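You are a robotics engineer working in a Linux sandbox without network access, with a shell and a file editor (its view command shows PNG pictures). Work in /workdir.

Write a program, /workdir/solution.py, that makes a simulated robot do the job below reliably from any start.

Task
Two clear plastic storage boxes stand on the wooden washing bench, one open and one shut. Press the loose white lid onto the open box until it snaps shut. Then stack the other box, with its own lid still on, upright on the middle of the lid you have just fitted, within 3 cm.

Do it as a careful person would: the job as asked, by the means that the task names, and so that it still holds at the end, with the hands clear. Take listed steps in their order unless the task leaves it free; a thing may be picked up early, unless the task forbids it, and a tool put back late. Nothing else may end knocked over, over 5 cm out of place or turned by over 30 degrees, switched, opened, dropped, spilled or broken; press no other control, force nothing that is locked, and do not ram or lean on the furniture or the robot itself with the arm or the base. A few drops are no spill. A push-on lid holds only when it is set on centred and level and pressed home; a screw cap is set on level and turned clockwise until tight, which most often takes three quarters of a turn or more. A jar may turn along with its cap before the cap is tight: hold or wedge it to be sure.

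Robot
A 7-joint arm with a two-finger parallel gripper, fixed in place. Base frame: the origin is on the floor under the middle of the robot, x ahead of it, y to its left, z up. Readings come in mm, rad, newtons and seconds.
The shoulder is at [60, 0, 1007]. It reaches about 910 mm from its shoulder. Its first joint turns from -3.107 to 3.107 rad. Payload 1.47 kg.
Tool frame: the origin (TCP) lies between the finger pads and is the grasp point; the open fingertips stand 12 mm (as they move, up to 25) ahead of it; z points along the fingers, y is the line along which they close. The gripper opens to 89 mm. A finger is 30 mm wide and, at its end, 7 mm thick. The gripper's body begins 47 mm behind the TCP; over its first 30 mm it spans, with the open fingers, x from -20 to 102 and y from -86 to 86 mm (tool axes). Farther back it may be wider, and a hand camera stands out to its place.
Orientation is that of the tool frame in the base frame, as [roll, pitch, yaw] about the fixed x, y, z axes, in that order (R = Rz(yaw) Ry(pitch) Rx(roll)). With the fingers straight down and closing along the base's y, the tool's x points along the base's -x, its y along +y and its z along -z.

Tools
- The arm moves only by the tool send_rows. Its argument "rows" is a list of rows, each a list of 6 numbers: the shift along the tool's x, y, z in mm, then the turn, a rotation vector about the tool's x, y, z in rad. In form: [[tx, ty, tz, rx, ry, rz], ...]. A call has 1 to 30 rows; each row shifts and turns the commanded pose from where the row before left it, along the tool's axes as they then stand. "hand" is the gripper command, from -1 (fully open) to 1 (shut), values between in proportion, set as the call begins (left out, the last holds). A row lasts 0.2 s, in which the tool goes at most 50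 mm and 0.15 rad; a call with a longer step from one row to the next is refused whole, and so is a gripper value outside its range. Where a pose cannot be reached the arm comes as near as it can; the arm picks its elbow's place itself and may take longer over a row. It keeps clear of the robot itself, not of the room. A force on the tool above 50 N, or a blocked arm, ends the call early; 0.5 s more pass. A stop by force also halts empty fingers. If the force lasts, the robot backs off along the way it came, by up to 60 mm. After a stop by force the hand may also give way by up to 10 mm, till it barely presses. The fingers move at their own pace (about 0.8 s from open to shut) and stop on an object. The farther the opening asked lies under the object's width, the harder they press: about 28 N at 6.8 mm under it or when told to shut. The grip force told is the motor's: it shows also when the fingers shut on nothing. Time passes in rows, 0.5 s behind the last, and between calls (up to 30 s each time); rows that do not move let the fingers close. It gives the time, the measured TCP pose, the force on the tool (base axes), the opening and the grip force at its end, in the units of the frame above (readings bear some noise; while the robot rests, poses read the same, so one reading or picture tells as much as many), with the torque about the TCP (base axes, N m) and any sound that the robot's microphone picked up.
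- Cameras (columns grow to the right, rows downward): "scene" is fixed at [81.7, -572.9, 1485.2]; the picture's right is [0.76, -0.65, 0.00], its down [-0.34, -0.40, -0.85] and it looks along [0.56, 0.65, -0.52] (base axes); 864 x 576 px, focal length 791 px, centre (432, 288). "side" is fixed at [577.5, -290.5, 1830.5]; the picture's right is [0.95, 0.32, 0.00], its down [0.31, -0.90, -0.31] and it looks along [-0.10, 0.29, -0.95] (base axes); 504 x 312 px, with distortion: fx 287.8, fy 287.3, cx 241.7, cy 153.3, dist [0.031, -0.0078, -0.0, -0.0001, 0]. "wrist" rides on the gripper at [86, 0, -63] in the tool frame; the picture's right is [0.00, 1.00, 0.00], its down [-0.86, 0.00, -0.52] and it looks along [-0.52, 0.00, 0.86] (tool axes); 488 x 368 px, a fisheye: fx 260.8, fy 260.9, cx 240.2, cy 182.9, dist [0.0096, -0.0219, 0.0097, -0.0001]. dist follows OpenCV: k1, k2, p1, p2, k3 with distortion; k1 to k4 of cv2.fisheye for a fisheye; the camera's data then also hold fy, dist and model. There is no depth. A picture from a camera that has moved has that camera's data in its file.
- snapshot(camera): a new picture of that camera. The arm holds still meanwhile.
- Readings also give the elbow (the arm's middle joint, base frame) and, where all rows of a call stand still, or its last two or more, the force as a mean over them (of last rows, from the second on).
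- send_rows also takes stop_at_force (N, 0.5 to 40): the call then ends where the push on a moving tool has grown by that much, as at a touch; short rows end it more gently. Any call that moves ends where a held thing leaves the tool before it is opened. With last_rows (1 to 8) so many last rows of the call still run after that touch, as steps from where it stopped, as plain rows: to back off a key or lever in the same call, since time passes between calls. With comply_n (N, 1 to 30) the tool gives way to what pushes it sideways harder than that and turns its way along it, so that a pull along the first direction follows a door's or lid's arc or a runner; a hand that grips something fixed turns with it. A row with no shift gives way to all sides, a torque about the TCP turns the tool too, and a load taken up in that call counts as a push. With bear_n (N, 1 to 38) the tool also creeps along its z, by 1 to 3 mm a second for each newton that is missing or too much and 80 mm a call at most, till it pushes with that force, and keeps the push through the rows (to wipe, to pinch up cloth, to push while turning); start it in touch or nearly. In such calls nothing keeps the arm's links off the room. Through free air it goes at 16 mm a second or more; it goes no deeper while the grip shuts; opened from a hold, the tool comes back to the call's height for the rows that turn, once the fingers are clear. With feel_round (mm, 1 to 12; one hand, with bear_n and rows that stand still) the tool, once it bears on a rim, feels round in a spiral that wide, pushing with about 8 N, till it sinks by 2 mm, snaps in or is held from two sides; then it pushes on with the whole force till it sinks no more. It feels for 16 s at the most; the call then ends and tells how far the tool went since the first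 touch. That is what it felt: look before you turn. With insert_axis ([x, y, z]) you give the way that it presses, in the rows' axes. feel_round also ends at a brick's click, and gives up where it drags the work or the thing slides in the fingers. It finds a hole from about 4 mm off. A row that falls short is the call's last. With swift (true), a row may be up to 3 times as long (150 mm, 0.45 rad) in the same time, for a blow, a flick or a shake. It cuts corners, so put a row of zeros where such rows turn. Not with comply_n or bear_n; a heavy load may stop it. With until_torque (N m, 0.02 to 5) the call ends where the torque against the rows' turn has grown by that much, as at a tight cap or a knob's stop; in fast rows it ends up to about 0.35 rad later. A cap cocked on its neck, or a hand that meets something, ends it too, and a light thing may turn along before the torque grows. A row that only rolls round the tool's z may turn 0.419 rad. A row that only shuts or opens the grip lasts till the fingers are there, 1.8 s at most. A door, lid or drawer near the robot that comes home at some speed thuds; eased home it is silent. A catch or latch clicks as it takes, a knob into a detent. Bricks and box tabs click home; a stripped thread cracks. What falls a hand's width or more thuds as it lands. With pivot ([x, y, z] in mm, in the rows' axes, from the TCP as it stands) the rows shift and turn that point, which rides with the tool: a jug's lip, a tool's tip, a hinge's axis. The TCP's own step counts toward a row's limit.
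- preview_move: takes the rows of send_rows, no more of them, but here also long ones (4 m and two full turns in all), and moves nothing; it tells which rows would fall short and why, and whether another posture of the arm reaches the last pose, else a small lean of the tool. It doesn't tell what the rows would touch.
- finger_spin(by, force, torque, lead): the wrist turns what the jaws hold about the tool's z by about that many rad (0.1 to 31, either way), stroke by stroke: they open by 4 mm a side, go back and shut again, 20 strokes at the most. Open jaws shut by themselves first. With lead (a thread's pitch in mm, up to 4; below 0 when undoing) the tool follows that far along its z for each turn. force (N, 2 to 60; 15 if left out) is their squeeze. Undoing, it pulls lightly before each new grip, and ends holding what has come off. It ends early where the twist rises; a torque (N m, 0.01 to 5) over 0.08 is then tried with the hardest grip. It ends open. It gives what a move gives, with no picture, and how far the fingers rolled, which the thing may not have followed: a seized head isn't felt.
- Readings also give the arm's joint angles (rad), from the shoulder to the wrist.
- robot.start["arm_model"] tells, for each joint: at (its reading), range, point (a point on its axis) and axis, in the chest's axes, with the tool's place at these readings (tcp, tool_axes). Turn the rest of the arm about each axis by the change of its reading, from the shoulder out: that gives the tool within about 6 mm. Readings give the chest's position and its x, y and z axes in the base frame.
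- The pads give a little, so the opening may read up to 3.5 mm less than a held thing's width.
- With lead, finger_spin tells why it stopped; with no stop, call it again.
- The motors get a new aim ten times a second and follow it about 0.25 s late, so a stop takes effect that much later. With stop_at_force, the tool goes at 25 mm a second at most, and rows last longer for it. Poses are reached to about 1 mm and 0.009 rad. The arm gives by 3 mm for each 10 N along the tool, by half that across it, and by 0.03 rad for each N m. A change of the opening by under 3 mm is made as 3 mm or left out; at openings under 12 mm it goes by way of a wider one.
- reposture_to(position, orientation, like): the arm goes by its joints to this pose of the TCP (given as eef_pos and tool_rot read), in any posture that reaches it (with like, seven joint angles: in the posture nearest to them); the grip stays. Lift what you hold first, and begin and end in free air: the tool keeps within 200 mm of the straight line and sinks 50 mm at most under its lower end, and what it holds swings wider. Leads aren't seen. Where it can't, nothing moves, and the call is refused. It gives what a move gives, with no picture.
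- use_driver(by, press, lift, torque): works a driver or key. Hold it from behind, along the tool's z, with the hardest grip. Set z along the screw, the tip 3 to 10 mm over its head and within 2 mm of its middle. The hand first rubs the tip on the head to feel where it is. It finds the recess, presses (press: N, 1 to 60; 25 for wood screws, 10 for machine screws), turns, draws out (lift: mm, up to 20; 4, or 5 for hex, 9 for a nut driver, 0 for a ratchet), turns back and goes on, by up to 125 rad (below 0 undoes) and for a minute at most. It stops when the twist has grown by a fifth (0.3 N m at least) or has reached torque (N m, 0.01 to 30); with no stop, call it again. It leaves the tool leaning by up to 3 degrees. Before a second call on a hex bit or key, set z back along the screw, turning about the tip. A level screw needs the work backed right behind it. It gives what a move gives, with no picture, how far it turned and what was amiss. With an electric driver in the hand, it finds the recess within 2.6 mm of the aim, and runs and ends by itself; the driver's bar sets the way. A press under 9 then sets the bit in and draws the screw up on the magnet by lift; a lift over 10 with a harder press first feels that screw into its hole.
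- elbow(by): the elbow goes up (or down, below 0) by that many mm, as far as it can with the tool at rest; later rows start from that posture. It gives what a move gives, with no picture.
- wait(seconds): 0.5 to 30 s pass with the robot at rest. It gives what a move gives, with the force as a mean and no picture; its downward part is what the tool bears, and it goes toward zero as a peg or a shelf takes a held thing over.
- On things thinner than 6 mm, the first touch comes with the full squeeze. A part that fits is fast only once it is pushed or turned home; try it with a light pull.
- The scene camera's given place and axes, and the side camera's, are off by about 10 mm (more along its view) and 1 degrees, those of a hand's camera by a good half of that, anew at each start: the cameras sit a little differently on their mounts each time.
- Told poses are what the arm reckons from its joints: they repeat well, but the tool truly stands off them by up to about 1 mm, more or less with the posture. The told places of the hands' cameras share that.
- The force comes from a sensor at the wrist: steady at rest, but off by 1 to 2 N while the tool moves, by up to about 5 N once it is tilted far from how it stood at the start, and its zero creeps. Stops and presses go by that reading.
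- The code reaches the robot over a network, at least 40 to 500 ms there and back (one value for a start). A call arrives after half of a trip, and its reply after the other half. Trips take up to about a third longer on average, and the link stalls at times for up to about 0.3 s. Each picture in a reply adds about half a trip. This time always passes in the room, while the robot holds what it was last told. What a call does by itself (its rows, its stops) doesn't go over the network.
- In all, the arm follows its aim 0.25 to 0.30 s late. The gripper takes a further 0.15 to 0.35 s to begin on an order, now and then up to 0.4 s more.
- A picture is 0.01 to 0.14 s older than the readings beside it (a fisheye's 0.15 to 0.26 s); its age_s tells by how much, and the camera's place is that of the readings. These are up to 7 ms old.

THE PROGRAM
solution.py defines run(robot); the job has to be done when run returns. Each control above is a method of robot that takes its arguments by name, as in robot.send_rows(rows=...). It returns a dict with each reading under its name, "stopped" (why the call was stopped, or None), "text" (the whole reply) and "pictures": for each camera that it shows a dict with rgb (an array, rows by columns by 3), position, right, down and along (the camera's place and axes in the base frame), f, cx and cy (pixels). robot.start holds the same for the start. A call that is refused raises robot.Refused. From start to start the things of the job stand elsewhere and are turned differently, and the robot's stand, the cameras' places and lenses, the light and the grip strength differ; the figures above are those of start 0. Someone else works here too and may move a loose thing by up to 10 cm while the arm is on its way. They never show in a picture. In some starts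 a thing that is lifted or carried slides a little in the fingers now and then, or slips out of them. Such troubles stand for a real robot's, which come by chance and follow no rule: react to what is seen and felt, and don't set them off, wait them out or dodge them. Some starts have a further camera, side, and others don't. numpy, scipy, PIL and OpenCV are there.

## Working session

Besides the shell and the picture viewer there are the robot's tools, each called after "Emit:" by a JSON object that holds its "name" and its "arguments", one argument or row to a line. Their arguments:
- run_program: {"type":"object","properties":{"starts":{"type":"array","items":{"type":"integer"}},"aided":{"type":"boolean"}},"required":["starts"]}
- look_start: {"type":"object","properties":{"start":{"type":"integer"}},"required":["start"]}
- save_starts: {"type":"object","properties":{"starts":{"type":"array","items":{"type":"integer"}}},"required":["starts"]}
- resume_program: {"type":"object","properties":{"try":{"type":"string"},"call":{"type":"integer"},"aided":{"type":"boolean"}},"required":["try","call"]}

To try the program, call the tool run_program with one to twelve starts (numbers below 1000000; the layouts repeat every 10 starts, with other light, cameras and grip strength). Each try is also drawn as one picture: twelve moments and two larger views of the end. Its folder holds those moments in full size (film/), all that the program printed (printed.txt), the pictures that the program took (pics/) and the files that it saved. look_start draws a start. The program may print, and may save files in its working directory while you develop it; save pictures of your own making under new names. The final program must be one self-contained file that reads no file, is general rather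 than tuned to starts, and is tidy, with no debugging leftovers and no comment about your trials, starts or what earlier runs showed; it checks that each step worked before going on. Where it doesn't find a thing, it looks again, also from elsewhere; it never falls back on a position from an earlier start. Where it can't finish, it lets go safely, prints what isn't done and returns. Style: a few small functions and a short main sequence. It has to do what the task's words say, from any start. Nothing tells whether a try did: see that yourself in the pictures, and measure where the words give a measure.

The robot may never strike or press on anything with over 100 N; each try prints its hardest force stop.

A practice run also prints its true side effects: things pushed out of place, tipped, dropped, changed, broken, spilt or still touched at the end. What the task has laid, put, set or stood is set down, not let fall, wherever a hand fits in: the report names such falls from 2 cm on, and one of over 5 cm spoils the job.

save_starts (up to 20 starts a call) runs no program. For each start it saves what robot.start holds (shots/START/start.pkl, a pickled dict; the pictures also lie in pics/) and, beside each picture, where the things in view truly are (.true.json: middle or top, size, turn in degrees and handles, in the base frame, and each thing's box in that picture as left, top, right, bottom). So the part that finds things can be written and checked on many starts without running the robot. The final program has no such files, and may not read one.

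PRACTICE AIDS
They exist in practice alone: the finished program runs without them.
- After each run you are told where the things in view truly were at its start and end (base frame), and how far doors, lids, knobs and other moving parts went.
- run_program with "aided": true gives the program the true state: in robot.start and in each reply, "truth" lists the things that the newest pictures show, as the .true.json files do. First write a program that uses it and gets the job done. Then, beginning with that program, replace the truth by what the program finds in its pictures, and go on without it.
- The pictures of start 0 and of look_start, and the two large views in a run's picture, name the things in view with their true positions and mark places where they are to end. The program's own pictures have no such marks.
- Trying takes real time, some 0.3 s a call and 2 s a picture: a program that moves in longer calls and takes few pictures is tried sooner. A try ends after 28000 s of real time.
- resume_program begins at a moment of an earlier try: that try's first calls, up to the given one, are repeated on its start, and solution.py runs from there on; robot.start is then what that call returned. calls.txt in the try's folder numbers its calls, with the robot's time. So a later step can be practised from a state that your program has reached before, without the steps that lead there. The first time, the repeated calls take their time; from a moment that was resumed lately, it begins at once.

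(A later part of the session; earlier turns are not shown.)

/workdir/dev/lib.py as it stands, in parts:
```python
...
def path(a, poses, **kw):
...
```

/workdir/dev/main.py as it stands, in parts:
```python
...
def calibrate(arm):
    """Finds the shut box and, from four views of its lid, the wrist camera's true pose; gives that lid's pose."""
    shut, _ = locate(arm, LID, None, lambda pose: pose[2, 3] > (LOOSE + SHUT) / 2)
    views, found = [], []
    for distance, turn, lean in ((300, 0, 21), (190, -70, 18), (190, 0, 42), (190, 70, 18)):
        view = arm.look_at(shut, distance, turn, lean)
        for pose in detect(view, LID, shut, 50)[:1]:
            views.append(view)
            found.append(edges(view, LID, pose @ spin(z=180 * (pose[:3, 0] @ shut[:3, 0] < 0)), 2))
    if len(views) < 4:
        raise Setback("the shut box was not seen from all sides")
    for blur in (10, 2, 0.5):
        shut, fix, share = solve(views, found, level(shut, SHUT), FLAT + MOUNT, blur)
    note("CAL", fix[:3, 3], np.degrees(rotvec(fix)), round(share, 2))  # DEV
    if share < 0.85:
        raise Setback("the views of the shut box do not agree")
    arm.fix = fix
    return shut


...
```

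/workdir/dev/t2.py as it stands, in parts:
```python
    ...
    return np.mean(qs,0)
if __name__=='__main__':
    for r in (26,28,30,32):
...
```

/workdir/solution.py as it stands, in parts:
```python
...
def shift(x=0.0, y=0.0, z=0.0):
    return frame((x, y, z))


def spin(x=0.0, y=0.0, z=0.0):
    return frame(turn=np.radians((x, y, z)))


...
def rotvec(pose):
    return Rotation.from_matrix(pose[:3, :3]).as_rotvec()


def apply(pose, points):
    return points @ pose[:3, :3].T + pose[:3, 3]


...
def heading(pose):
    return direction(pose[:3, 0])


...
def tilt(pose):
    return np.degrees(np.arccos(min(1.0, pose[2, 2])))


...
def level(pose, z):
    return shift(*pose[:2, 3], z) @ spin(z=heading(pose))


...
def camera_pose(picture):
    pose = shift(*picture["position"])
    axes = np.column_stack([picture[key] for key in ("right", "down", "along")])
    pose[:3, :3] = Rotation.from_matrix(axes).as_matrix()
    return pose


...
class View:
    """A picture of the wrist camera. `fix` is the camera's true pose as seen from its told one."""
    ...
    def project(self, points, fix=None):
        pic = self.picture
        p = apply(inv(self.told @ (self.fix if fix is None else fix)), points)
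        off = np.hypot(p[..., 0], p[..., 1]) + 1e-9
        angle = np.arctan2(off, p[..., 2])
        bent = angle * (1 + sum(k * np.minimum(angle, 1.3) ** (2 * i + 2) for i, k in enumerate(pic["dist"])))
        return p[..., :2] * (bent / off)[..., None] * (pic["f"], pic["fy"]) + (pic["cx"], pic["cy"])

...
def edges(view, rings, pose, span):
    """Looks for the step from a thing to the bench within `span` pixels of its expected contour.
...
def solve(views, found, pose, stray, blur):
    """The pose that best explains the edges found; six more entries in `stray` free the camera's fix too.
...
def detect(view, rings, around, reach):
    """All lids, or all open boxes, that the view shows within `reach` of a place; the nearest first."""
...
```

View /workdir/dev/m103.png

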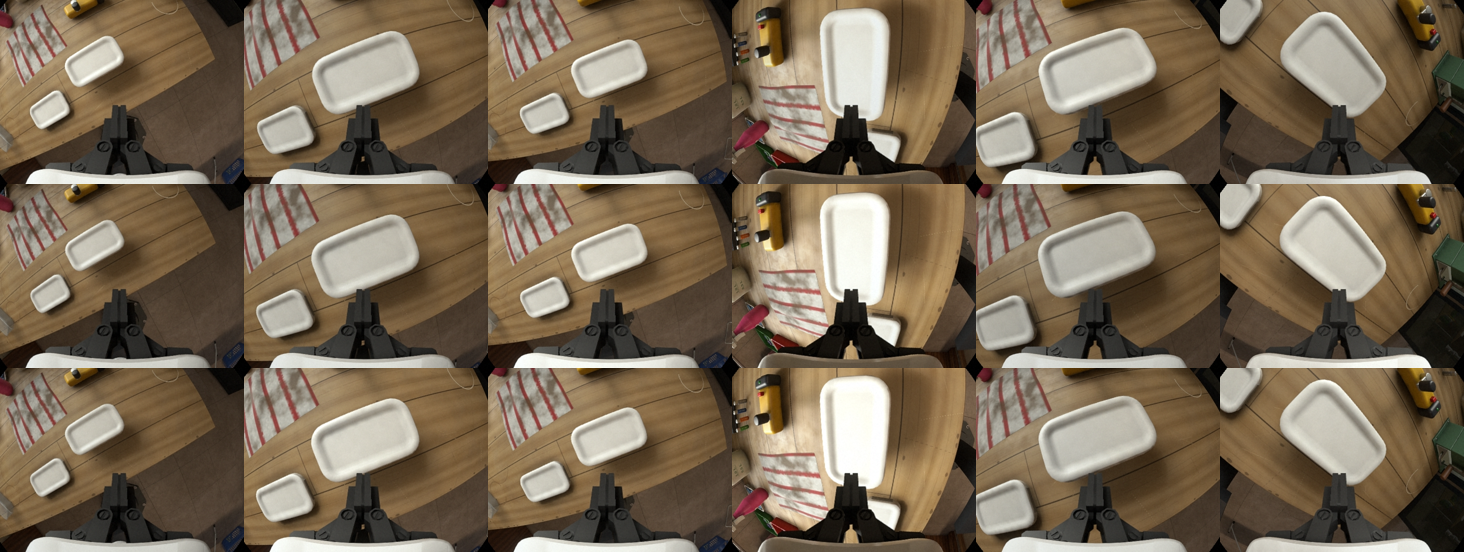

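```bash
cd /workdir && cat > dev/t20.py <<'E'
import sys, json, glob, numpy as np
from PIL import Image
sys.path.insert(0,'/workdir')
import solution as S
np.set_printoptions(precision=2,suppress=True,linewidth=200)
mount=S.shift(86,0,-63); mount[:3,:3]=S.Rotation.from_matrix(np.array([[0,1,0],[-0.86,0,-0.52],[-0.52,0,0.86]]).T).as_matrix()
def load(f,fix=np.eye(4)):
    p=json.load(open(f[:-4]+'.json')); p['rgb']=np.array(Image.open(f).convert('RGB'))
    return S.View(p,S.camera_pose(p)@np.linalg.inv(mount),2,fix)
def cal(fs,shut):
    views,found=[],[]
    for f in fs:
        v=load(f)
        for pose in S.detect(v,S.LID,shut,50)[:1]:
            print('   ',f[-13:],pose[:3,3],S.heading(pose).round(1),S.tilt(pose).round(1))
            views.append(v); found.append(S.edges(v,S.LID,pose@S.spin(z=180*(pose[:3,0]@shut[:3,0]<0)),2))
    for blur in (10,2,0.5):
        shut,fix,share=S.solve(views,found,S.level(shut,S.SHUT),S.FLAT+S.MOUNT,blur)
        print(blur,shut[:3,3],fix[:3,3],np.degrees(S.rotvec(fix)),round(share,3))
    for v,(pts,pix,out,n) in zip(views,found):
        m=((v.project(S.apply(shut,pts),fix)-pix)*out).sum(1)
        print('     n',n,len(m),'in',(abs(m)<1).mean().round(2),'mean',m.mean().round(2),'rms',m.std().round(2))
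    return shut,fix
if __name__=='__main__':
    fs=sorted(glob.glob('runs/022_start103/pics/*_wrist.png'))[1:19]
    for k in range(3):
        cal(fs[6*k+2:6*k+6],S.shift(611,-220,909.4)@S.spin(z=-90))
E
python3 dev/t20.py
```

```text
    009_wrist.png [ 615.96 -220.2   898.38] -90.1 1.4
    011_wrist.png [ 616.7  -219.59  897.65] 90.0 0.2
    015_wrist.png [ 620.71 -220.76  901.48] -90.1 4.1
    018_wrist.png [ 613.78 -220.4   900.  ] 90.3 0.4
10 [ 612.11 -219.27  909.4 ] [  3.03   4.4  -10.25] [-0.28 -0.59  0.14] 0.827
2 [ 612.15 -219.22  909.4 ] [  2.97   4.   -10.21] [-0.36 -0.59  0.16] 0.841
0.5 [ 612.24 -218.97  909.4 ] [  3.09   3.93 -10.4 ] [-0.38 -0.63  0.06] 0.821
     n 97 97 in 0.99 mean 0.02 rms 0.24
     n 80 80 in 0.91 mean 0.21 rms 0.54
     n 88 88 in 0.69 mean 0.03 rms 1.1
     n 81 81 in 0.67 mean -0.37 rms 0.82
    029_wrist.png [ 615.95 -220.34  898.19] -90.1 1.2
    032_wrist.png [ 616.81 -219.97  897.45] 90.0 0.3
    035_wrist.png [ 620.77 -220.79  901.47] 89.8 4.3
    038_wrist.png [ 613.99 -220.29  899.76] -89.8 0.5
10 [ 612.16 -219.34  909.4 ] [  3.18   4.95 -10.15] [-0.16 -0.63  0.17] 0.849
2 [ 612.2  -219.29  909.4 ] [  3.14   4.52 -10.12] [-0.24 -0.63  0.16] 0.861
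0.5 [ 612.3  -219.09  909.4 ] [  3.18   4.32 -10.23] [-0.27 -0.64  0.08] 0.852
     n 96 96 in 0.99 mean 0.08 rms 0.24
     n 80 80 in 0.91 mean 0.21 rms 0.56
     n 88 88 in 0.72 mean 0.09 rms 1.03
     n 81 81 in 0.78 mean -0.32 rms 0.65
    049_wrist.png [ 616.04 -220.14  898.43] -90.1 1.2
    052_wrist.png [ 616.65 -219.79  898.59] 90.0 1.3
    055_wrist.png [ 620.33 -220.66  901.18] -90.1 4.1
    058_wrist.png [ 614.08 -220.51  899.77] -89.7 0.6
10 [ 612.12 -219.35  909.4 ] [  2.06   4.26 -10.13] [-0.28 -0.41  0.4 ] 0.908
2 [ 612.16 -219.32  909.4 ] [  2.03   3.89 -10.09] [-0.35 -0.41  0.36] 0.916
0.5 [ 612.26 -219.3   909.4 ] [  1.77   3.2  -10.02] [-0.46 -0.31  0.12] 0.908
     n 97 97 in 0.99 mean 0.11 rms 0.26
     n 80 80 in 0.9 mean 0.26 rms 0.56
     n 88 88 in 0.75 mean 0.26 rms 0.98
     n 81 81 in 0.99 mean -0.27 rms 0.42
```

```bash
cd /workdir && grep -h "^CAL" runs/0[12]*_start*/log.txt | sort | uniq | awk '{print $NF}' | sort -n | tr '\n' ' '; echo; grep "^CAL" runs/02[01]*_start*/log.txt runs/019*/log.txt
```

```text
0.2824207492795389 0.9 0.94 0.9583333333333334 0.96 0.96 0.96 0.97 0.97 0.9707602339181286 0.9736070381231672 0.9736070381231672 0.9739884393063584 0.98 0.98 0.98 0.98 0.99 0.99 0.99 0.99 0.99 0.99 0.99 1.0 1.0 
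runs/020_start30/log.txt:CAL [-3.9 -1.4  3.5] [-0.   0.8  0.6] 0.97
runs/020_start31/log.txt:CAL [-4.3 -0.9  2.8] [-0.4  0.3  0.3] 0.99
runs/020_start32/log.txt:CAL [-0.1 -5.4 -1.5] [-0.2 -0.3  0.6] 0.9
runs/020_start34/log.txt:CAL [ -0.5  -2.6 -11.1] [-0.2  0.   0.6] 0.97
runs/020_start35/log.txt:CAL [ 3.8  4.8 -1.5] [0.1 0.3 0.4] 0.99
runs/020_start36/log.txt:CAL [ 3.7 -1.3  5.3] [-0.3  0.4  0.2] 0.94
runs/020_start38/log.txt:CAL [4.6 3.4 0.9] [0.2 0.9 0.2] 0.98
runs/020_start39/log.txt:CAL [-2.7  8.9  2.5] [-0.1  0.5  0.5] 0.99
runs/021_start40/log.txt:CAL [6.3 0.3 3.7] [-0.6  0.4  0.6] 0.96
runs/021_start41/log.txt:CAL [ 2.2 -3.5  5.1] [0.4 0.4 0.3] 0.99
runs/021_start45/log.txt:CAL [-2.4 -2.1  3. ] [-0.1  0.2  0. ] 0.99
runs/021_start48/log.txt:CAL [-3.1  4.8 11.4] [-0.   0.8 -0. ] 1.0
runs/019_start3/log.txt:CAL [-6.2 -0.2 -2.6] [-0.2 -0.2 -0.4] 0.96
runs/019_start7/log.txt:CAL [-6.9  7.3 -0.2] [-0.2  0.3  0.3] 0.99
```

```bash
cd /workdir && cat > dev/t21.py <<'E'
import sys; sys.path.insert(0,'/workdir/dev')
from t20 import *
import cv2
fs=sorted(glob.glob('runs/022_start103/pics/*_wrist.png'))[1:19]
shut,fix=cal(fs[14:18],S.shift(611,-220,909.4)@S.spin(z=-90))
tiles=[]
for f in fs[4:6]:
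    v=load(f); pose=S.detect(v,S.LID,shut,50)[0]
    pts,pix,out,n=S.edges(v,S.LID,pose,2)
    img=cv2.resize(v.picture['rgb'][20:260,90:370],None,fx=3,fy=3,interpolation=cv2.INTER_CUBIC)
    v2=load(f,fix); pts2,_,_,_=S.edges(v2,S.LID,shut,2)
    for p in pix: cv2.circle(img,(int((p[0]-90+.5)*3),int((p[1]-20+.5)*3)),1,(255,0,0),-1)
    for p in v2.project(S.apply(shut,pts2)): cv2.circle(img,(int((p[0]-90+.5)*3),int((p[1]-20+.5)*3)),1,(0,255,0),-1)
    tiles.append(img)
Image.fromarray(np.hstack(tiles)).save('dev/o103.png')
E
python3 dev/t21.py
```

```text
    049_wrist.png [ 616.04 -220.14  898.43] -90.1 1.2
    052_wrist.png [ 616.65 -219.79  898.59] 90.0 1.3
    055_wrist.png [ 620.33 -220.66  901.18] -90.1 4.1
    058_wrist.png [ 614.08 -220.51  899.77] -89.7 0.6
10 [ 612.12 -219.35  909.4 ] [  2.06   4.26 -10.13] [-0.28 -0.41  0.4 ] 0.908
2 [ 612.16 -219.32  909.4 ] [  2.03   3.89 -10.09] [-0.35 -0.41  0.36] 0.916
0.5 [ 612.26 -219.3   909.4 ] [  1.77   3.2  -10.02] [-0.46 -0.31  0.12] 0.908
     n 97 97 in 0.99 mean 0.11 rms 0.26
     n 80 80 in 0.9 mean 0.26 rms 0.56
     n 88 88 in 0.75 mean 0.26 rms 0.98
     n 81 81 in 0.99 mean -0.27 rms 0.42
```

View /workdir/dev/o103.png

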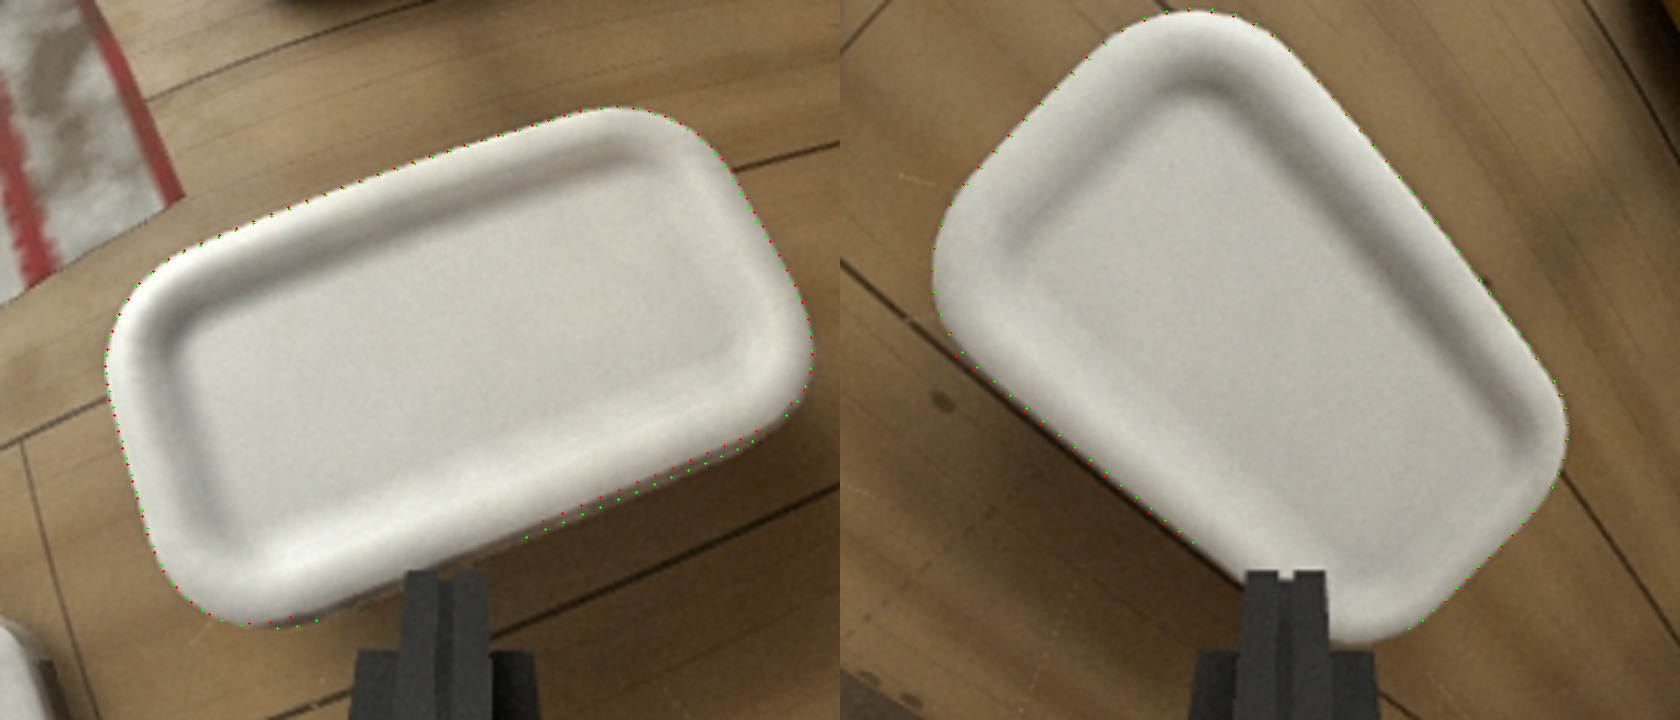

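```bash
cd /workdir && cat > dev/t22.py <<'E'
import sys,re; sys.path.insert(0,'/workdir/dev')
from t20 import *
from multiprocessing import Pool
def sets():
    out=[]
    for d in sorted(glob.glob('runs/02[0-2]_start*')+glob.glob('runs/019_start*')):
        fs=sorted(glob.glob(d+'/pics/*_wrist.png'))[1:]
        cams=[S.camera_pose(json.load(open(f[:-4]+'.json'))) for f in fs]
        for k in range(len(fs)-3):
            r=[S.heading(c)-S.heading(cams[k]) for c in cams[k:k+4]]
            r=[(x+180)%360-180 for x in r]
            if 50<abs(r[1])<90 and abs(r[2])<15 and 50<abs(r[3])<90 and r[1]*r[3]<0 and k<20:
                out.append((d,fs[k:k+4]))
    return out
def one(a):
    d,fs=a
    v=load(fs[0])
    c=S.camera_pose(v.picture); around=S.shift(*S.apply(c,300*np.array([0,-0.174,0.985])))
    shut=S.detect(v,S.LID,around,50)[0]
    views,found=[],[]
    for f in fs:
        v=load(f)
        for pose in S.detect(v,S.LID,shut,50)[:1]:
            views.append(v); found.append(S.edges(v,S.LID,pose@S.spin(z=180*(pose[:3,0]@shut[:3,0]<0)),2))
    for blur in (10,2,0.5):
        shut,fix,share=S.solve(views,found,S.level(shut,S.SHUT),S.FLAT+S.MOUNT,blur)
    def per(found,shut,fix,tol):
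        return np.array([(abs(((v.project(S.apply(shut,p),fix)-x)*o).sum(1))<tol).sum()/n for v,(p,x,o,n) in zip(views,found)])
    txt=f"{d[5:]:14} A {shut[:2,3]} {fix[:3,3]} {np.degrees(S.rotvec(fix))} {share:.2f} {per(found,shut,fix,1)}"
    for span in (3,2):
        for v in views: v.fix=fix
        found=[S.edges(v,S.LID,shut,span) for v in views]
        shut,fix,share=S.solve(views,found,shut,S.FLAT+S.MOUNT,0.5)
    txt+=f"\n{'':14} B {shut[:2,3]} {fix[:3,3]} {np.degrees(S.rotvec(fix))} {share:.2f} {per(found,shut,fix,1)}"
    return txt
if __name__=='__main__':
    with Pool(4) as p:
        for t in p.imap(one,sets()): print(t)
E
OMP_NUM_THREADS=1 python3 dev/t22.py
```

```text
019_start3     A [ 612.5  -220.31] [-6.23 -0.2  -2.61] [-0.23 -0.21 -0.44] 0.96 [1.   0.99 0.97 0.88]
               B [ 612.51 -220.31] [-6.22 -0.2  -2.62] [-0.22 -0.21 -0.41] 0.97 [1.   1.   0.98 0.89]
019_start7     A [ 651.23 -269.06] [-6.94  7.37 -0.22] [-0.15  0.27  0.36] 0.99 [1.   1.   0.97 0.99]
               B [ 651.23 -269.06] [-6.94  7.36 -0.23] [-0.15  0.28  0.34] 0.99 [1.   1.   0.96 0.98]
020_start30    A [ 648.78 -269.35] [-3.72 -1.41  3.46] [0.   0.75 0.42] 0.97 [1.   0.97 0.97 0.94]
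               B [ 648.78 -269.36] [-3.71 -1.39  3.46] [0.   0.75 0.43] 0.97 [1.   0.96 0.98 0.94]
020_start31    A [ 559.56 -303.56] [-4.3  -0.94  2.85] [-0.41  0.35  0.27] 0.99 [1.   1.   0.98 0.98]
               B [ 559.56 -303.55] [-4.31 -0.94  2.82] [-0.41  0.36  0.25] 0.99 [1.   1.   0.96 0.98]
020_start32    A [ 664.51 -269.69] [-1.35 -5.6  -1.26] [-0.3  -0.02  0.45] 0.95 [1.   0.91 0.94 0.94]
               B [ 664.52 -269.7 ] [-1.28 -5.6  -1.28] [-0.3  -0.04  0.48] 0.95 [1.   0.9  0.97 0.93]
020_start34    A [ 506.65 -271.1 ] [ -0.5   -2.64 -11.15] [-0.16  0.01  0.58] 0.97 [1.   0.96 0.99 0.93]
               B [ 506.66 -271.1 ] [ -0.5   -2.66 -11.15] [-0.16  0.01  0.57] 0.98 [1.   0.99 0.99 0.94]
020_start35    A [ 560.44 -320.6 ] [ 3.84  4.81 -1.54] [0.07 0.3  0.43] 0.99 [1.   0.99 0.98 0.98]
               B [ 560.46 -320.61] [ 3.88  4.8  -1.55] [0.07 0.3  0.39] 0.99 [1.   1.   0.98 0.98]
020_start36    A [ 579.8 -269.5] [ 3.61 -1.33  5.32] [-0.26  0.46  0.18] 0.94 [1.   0.79 0.99 0.96]
               B [ 579.78 -269.48] [ 3.53 -1.32  5.32] [-0.26  0.48  0.17] 0.96 [0.99 0.91 0.98 0.96]
020_start36    A [ 580.04 -269.49] [ 3.1  -1.74  5.08] [-0.38  0.57  0.33] 0.91 [1.   0.81]
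               B [ 580.08 -269.44] [ 3.09 -1.75  5.08] [-0.38  0.56  0.29] 0.94 [1.   0.87]
020_start38    A [ 583.74 -319.38] [4.6  3.41 0.86] [0.24 0.9  0.17] 0.98 [1.   1.   0.96 0.95]
               B [ 583.73 -319.4 ] [4.61 3.47 0.88] [0.26 0.9  0.16] 0.98 [1.   1.   0.96 0.96]
020_start39    A [ 526.88 -220.38] [-2.75  8.95  2.47] [-0.04  0.53  0.55] 0.99 [1.   1.   0.95 0.99]
               B [ 526.89 -220.37] [-2.75  8.92  2.45] [-0.05  0.52  0.55] 0.99 [1.   1.   0.95 1.  ]
021_start40    A [ 649.77 -271.47] [6.28 0.3  3.74] [-0.6   0.42  0.54] 0.97 [1.   0.92 0.99 0.95]
               B [ 649.79 -271.49] [6.51 0.31 3.72] [-0.6   0.4   0.37] 0.99 [1.   1.   0.99 0.96]
021_start41    A [ 559.96 -301.45] [ 2.27 -3.53  5.04] [0.38 0.42 0.26] 0.98 [1.   0.95 0.97 0.99]
               B [ 559.96 -301.45] [ 2.27 -3.52  5.04] [0.38 0.43 0.24] 0.98 [1.   0.98 0.97 0.99]
021_start45    A [ 559.48 -319.33] [-2.44 -2.11  2.99] [-0.15  0.24  0.03] 0.99 [1.   0.99 1.   0.98]
               B [ 559.49 -319.33] [-2.45 -2.12  2.99] [-0.15  0.25  0.03] 0.98 [1.   0.97 1.   0.95]
021_start48    A [ 582.03 -319.95] [-3.1   4.77 11.44] [ 0.    0.83 -0.  ] 1.00 [1.   1.   1.   0.99]
               B [ 582.03 -319.96] [-3.06  4.78 11.45] [ 0.    0.83 -0.04] 1.00 [1.   1.   1.   0.99]
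022_start100   A [ 649.12 -269.92] [2.05 3.41 3.25] [-0.3   0.61  0.43] 0.98 [1.   0.99 0.95 0.96]
               B [ 649.11 -269.93] [2.06 3.47 3.23] [-0.28  0.61  0.44] 0.98 [1.   0.99 0.95 0.96]
022_start101   A [ 560.64 -302.42] [ 3.75 -0.57  2.21] [0.45 0.63 0.27] 0.99 [1.   1.   0.98 0.98]
               B [ 560.64 -302.43] [ 3.75 -0.57  2.23] [0.46 0.63 0.24] 0.99 [1.   1.   0.98 0.98]
022_start102   A [ 664.45 -270.65] [-6.96 -1.51 -1.69] [ 0.   -0.02  0.82] 0.86 [1.   0.97 0.5  0.95]
               B [ 664.44 -270.67] [-6.98 -1.44 -1.69] [ 0.02 -0.02  0.85] 0.86 [1.   0.97 0.5  0.98]
022_start103   A [ 612.24 -218.97] [  3.09   3.93 -10.41] [-0.38 -0.63  0.06] 0.82 [0.99 0.91 0.69 0.67]
               B [ 612.23 -219.01] [  2.86   3.22 -10.17] [-0.5  -0.59  0.14] 0.86 [1.   0.9  0.72 0.81]
022_start103   A [ 612.29 -219.08] [  3.15   4.35 -10.24] [-0.27 -0.64  0.08] 0.85 [0.99 0.93 0.72 0.77]
               B [ 612.3  -219.08] [  3.06   3.97 -10.14] [-0.34 -0.62  0.06] 0.85 [0.99 0.9  0.69 0.8 ]
022_start103   A [ 612.26 -219.28] [  1.79   3.19 -10.04] [-0.46 -0.31  0.08] 0.92 [0.99 0.94 0.75 0.99]
               B [ 612.1  -219.26] [ 1.24  2.48 -9.74] [-0.62 -0.23  0.25] 0.89 [0.99 0.74 0.84 0.99]
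022_start104   A [ 505.15 -270.08] [ 2.01 -6.16  4.97] [-0.3   0.72  0.53] 0.99 [1.   1.   0.98 0.99]
               B [ 505.16 -270.07] [ 2.02 -6.17  4.95] [-0.3   0.71  0.54] 0.99 [1.   1.   0.98 0.99]
022_start105   A [ 559.06 -318.81] [-7.02  0.05  0.02] [-0.1   0.01  0.32] 0.98 [1.   0.97 0.93 1.  ]
               B [ 559.07 -318.8 ] [-7.01  0.04 -0.01] [-0.1   0.01  0.32] 0.98 [1.   0.97 0.95 1.  ]
022_start106   A [ 580.02 -269.96] [0.05 3.44 1.71] [0.   0.46 0.38] 0.96 [1.   0.94 0.95 0.95]
               B [ 580.04 -269.98] [0.2  3.42 1.71] [0.   0.46 0.2 ] 0.98 [1.   0.99 0.97 0.95]
022_start107   A [ 650.93 -270.5 ] [-5.8   2.81 -1.09] [0.04 0.7  0.93] 0.98 [1.   1.   0.95 0.95]
               B [ 650.93 -270.52] [-5.58  2.82 -1.12] [0.04 0.68 0.75] 0.97 [1.   1.   0.93 0.96]
022_start108   A [ 583.24 -321.09] [ 0.37 -1.29  6.44] [-0.04  0.81  0.57] 0.97 [1.   0.99 0.95 0.95]
               B [ 583.25 -321.08] [ 0.42 -1.3   6.42] [-0.04  0.8   0.54] 0.97 [1.   0.99 0.95 0.95]
022_start109   A [ 526.03 -220.88] [ 0.79 -3.41  9.97] [ 0.36  0.13 -0.36] 0.99 [1.   1.   0.99 0.98]
               B [ 526.04 -220.89] [ 0.82 -3.35  9.96] [ 0.38  0.12 -0.35] 0.99 [1.   1.   0.99 0.99]
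```

```bash
cd /workdir && cat > dev/t23.py <<'E'
import sys; sys.path.insert(0,'/workdir/dev')
from t22 import *
import cv2
tiles=[]
for d,fs in sets():
    if d.endswith('102') or d.endswith('start32'):
        v=load(fs[0]); c=S.camera_pose(v.picture); around=S.shift(*S.apply(c,300*np.array([0,-0.174,0.985])))
        shut,fix=cal(fs,S.detect(v,S.LID,around,50)[0])
        f=fs[2]
        v=load(f); pose=S.detect(v,S.LID,shut,50)[0]
        pts,pix,out,n=S.edges(v,S.LID,pose,2)
        img=cv2.resize(v.picture['rgb'][20:260,90:370],None,fx=3,fy=3,interpolation=cv2.INTER_CUBIC)
        v2=load(f,fix); pts2,_,_,_=S.edges(v2,S.LID,shut,5)
        for p in pix: cv2.circle(img,(int((p[0]-90+.5)*3),int((p[1]-20+.5)*3)),1,(255,0,0),-1)
        for p in v2.project(S.apply(shut,pts2)): cv2.circle(img,(int((p[0]-90+.5)*3),int((p[1]-20+.5)*3)),1,(0,255,0),-1)
        tiles.append(img)
Image.fromarray(np.hstack(tiles)).save('dev/o102.png')
E
python3 dev/t23.py
```

```text
    009_wrist.png [ 660.36 -268.62  908.35] 90.1 1.2
    011_wrist.png [ 662.86 -264.53  911.55] 90.1 0.4
    014_wrist.png [ 660.83 -268.19  906.85] 89.2 1.7
    017_wrist.png [ 661.94 -273.52  910.36] 90.1 1.0
10 [ 664.51 -269.76  909.4 ] [-1.16 -5.41 -1.47] [-0.27 -0.07  0.51] 0.962
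2 [ 664.51 -269.75  909.4 ] [-1.21 -5.43 -1.43] [-0.27 -0.05  0.49] 0.959
0.5 [ 664.51 -269.69  909.4 ] [-1.35 -5.6  -1.26] [-0.3  -0.02  0.45] 0.95
     n 94 94 in 1.0 mean 0.15 rms 0.23
     n 78 78 in 0.91 mean -0.1 rms 0.59
     n 86 86 in 0.94 mean 0.0 rms 0.51
     n 82 82 in 0.94 mean 0.13 rms 0.43
    009_wrist.png [ 660.15 -275.36  907.69] 90.7 0.4
    012_wrist.png [ 658.44 -267.91  907.71] 90.6 0.6
    015_wrist.png [ 660.82 -276.89  907.53] 89.8 1.4
    018_wrist.png [ 667.65 -276.59  910.27] 90.6 0.8
10 [ 664.56 -270.96  909.4 ] [-7.03 -1.82 -1.94] [-0.05 -0.38  2.77] 0.948
2 [ 664.55 -270.94  909.4 ] [-7.08 -1.84 -1.92] [-0.05 -0.33  2.57] 0.948
0.5 [ 664.45 -270.65  909.4 ] [-6.96 -1.51 -1.69] [ 0.   -0.02  0.82] 0.858
     n 95 95 in 1.0 mean 0.06 rms 0.27
     n 78 78 in 0.97 mean -0.03 rms 0.36
     n 86 86 in 0.5 mean -0.19 rms 1.26
     n 85 85 in 0.95 mean 0.16 rms 0.4
```

View /workdir/dev/o102.png

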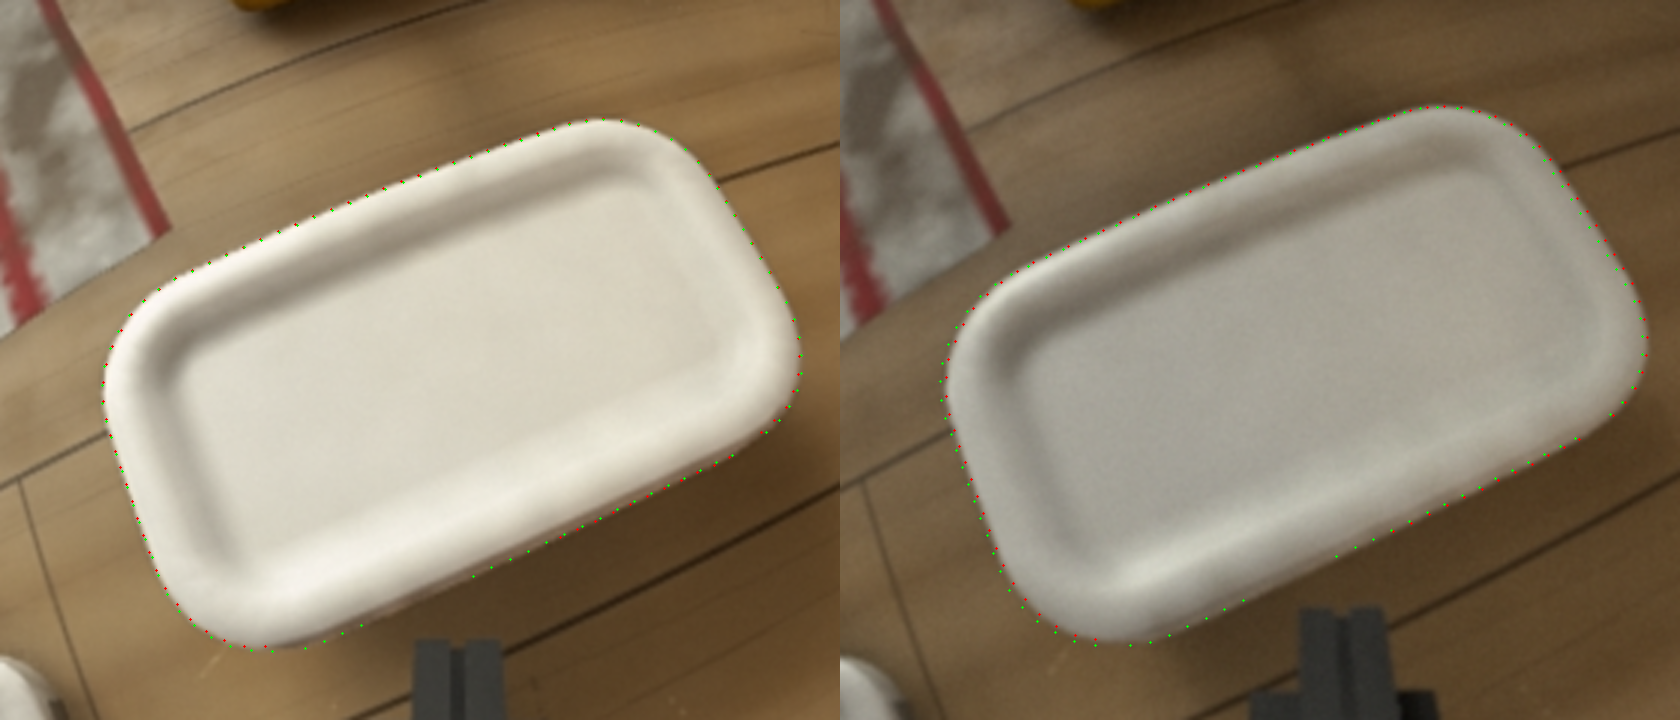

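```bash
cd /workdir && sed -i 's/    if share < 0.85:/    if share < 0.7:/' dev/main.py && grep -n "share < 0.7:" dev/main.py && cp dev/main.py solution.py && cat dev/sl.py | head -30
```

```text
498:    if share < 0.7:
import sys,re
for r in sys.argv[1:]:
    print('==',r)
    for l in open(f'/workdir/runs/{r}/log.txt'):
        if l.startswith(('SLIP','LEAN','DRAW','PRESS','SET')): print(re.sub(r'\s+',' ',l.strip()),end=' | ')
        elif '***' in l: print(re.sub(r'\s+',' ',l.strip().replace('*** ','').replace('close_box: ','').replace('the load slipped out of the fingers','')))
    print()
```

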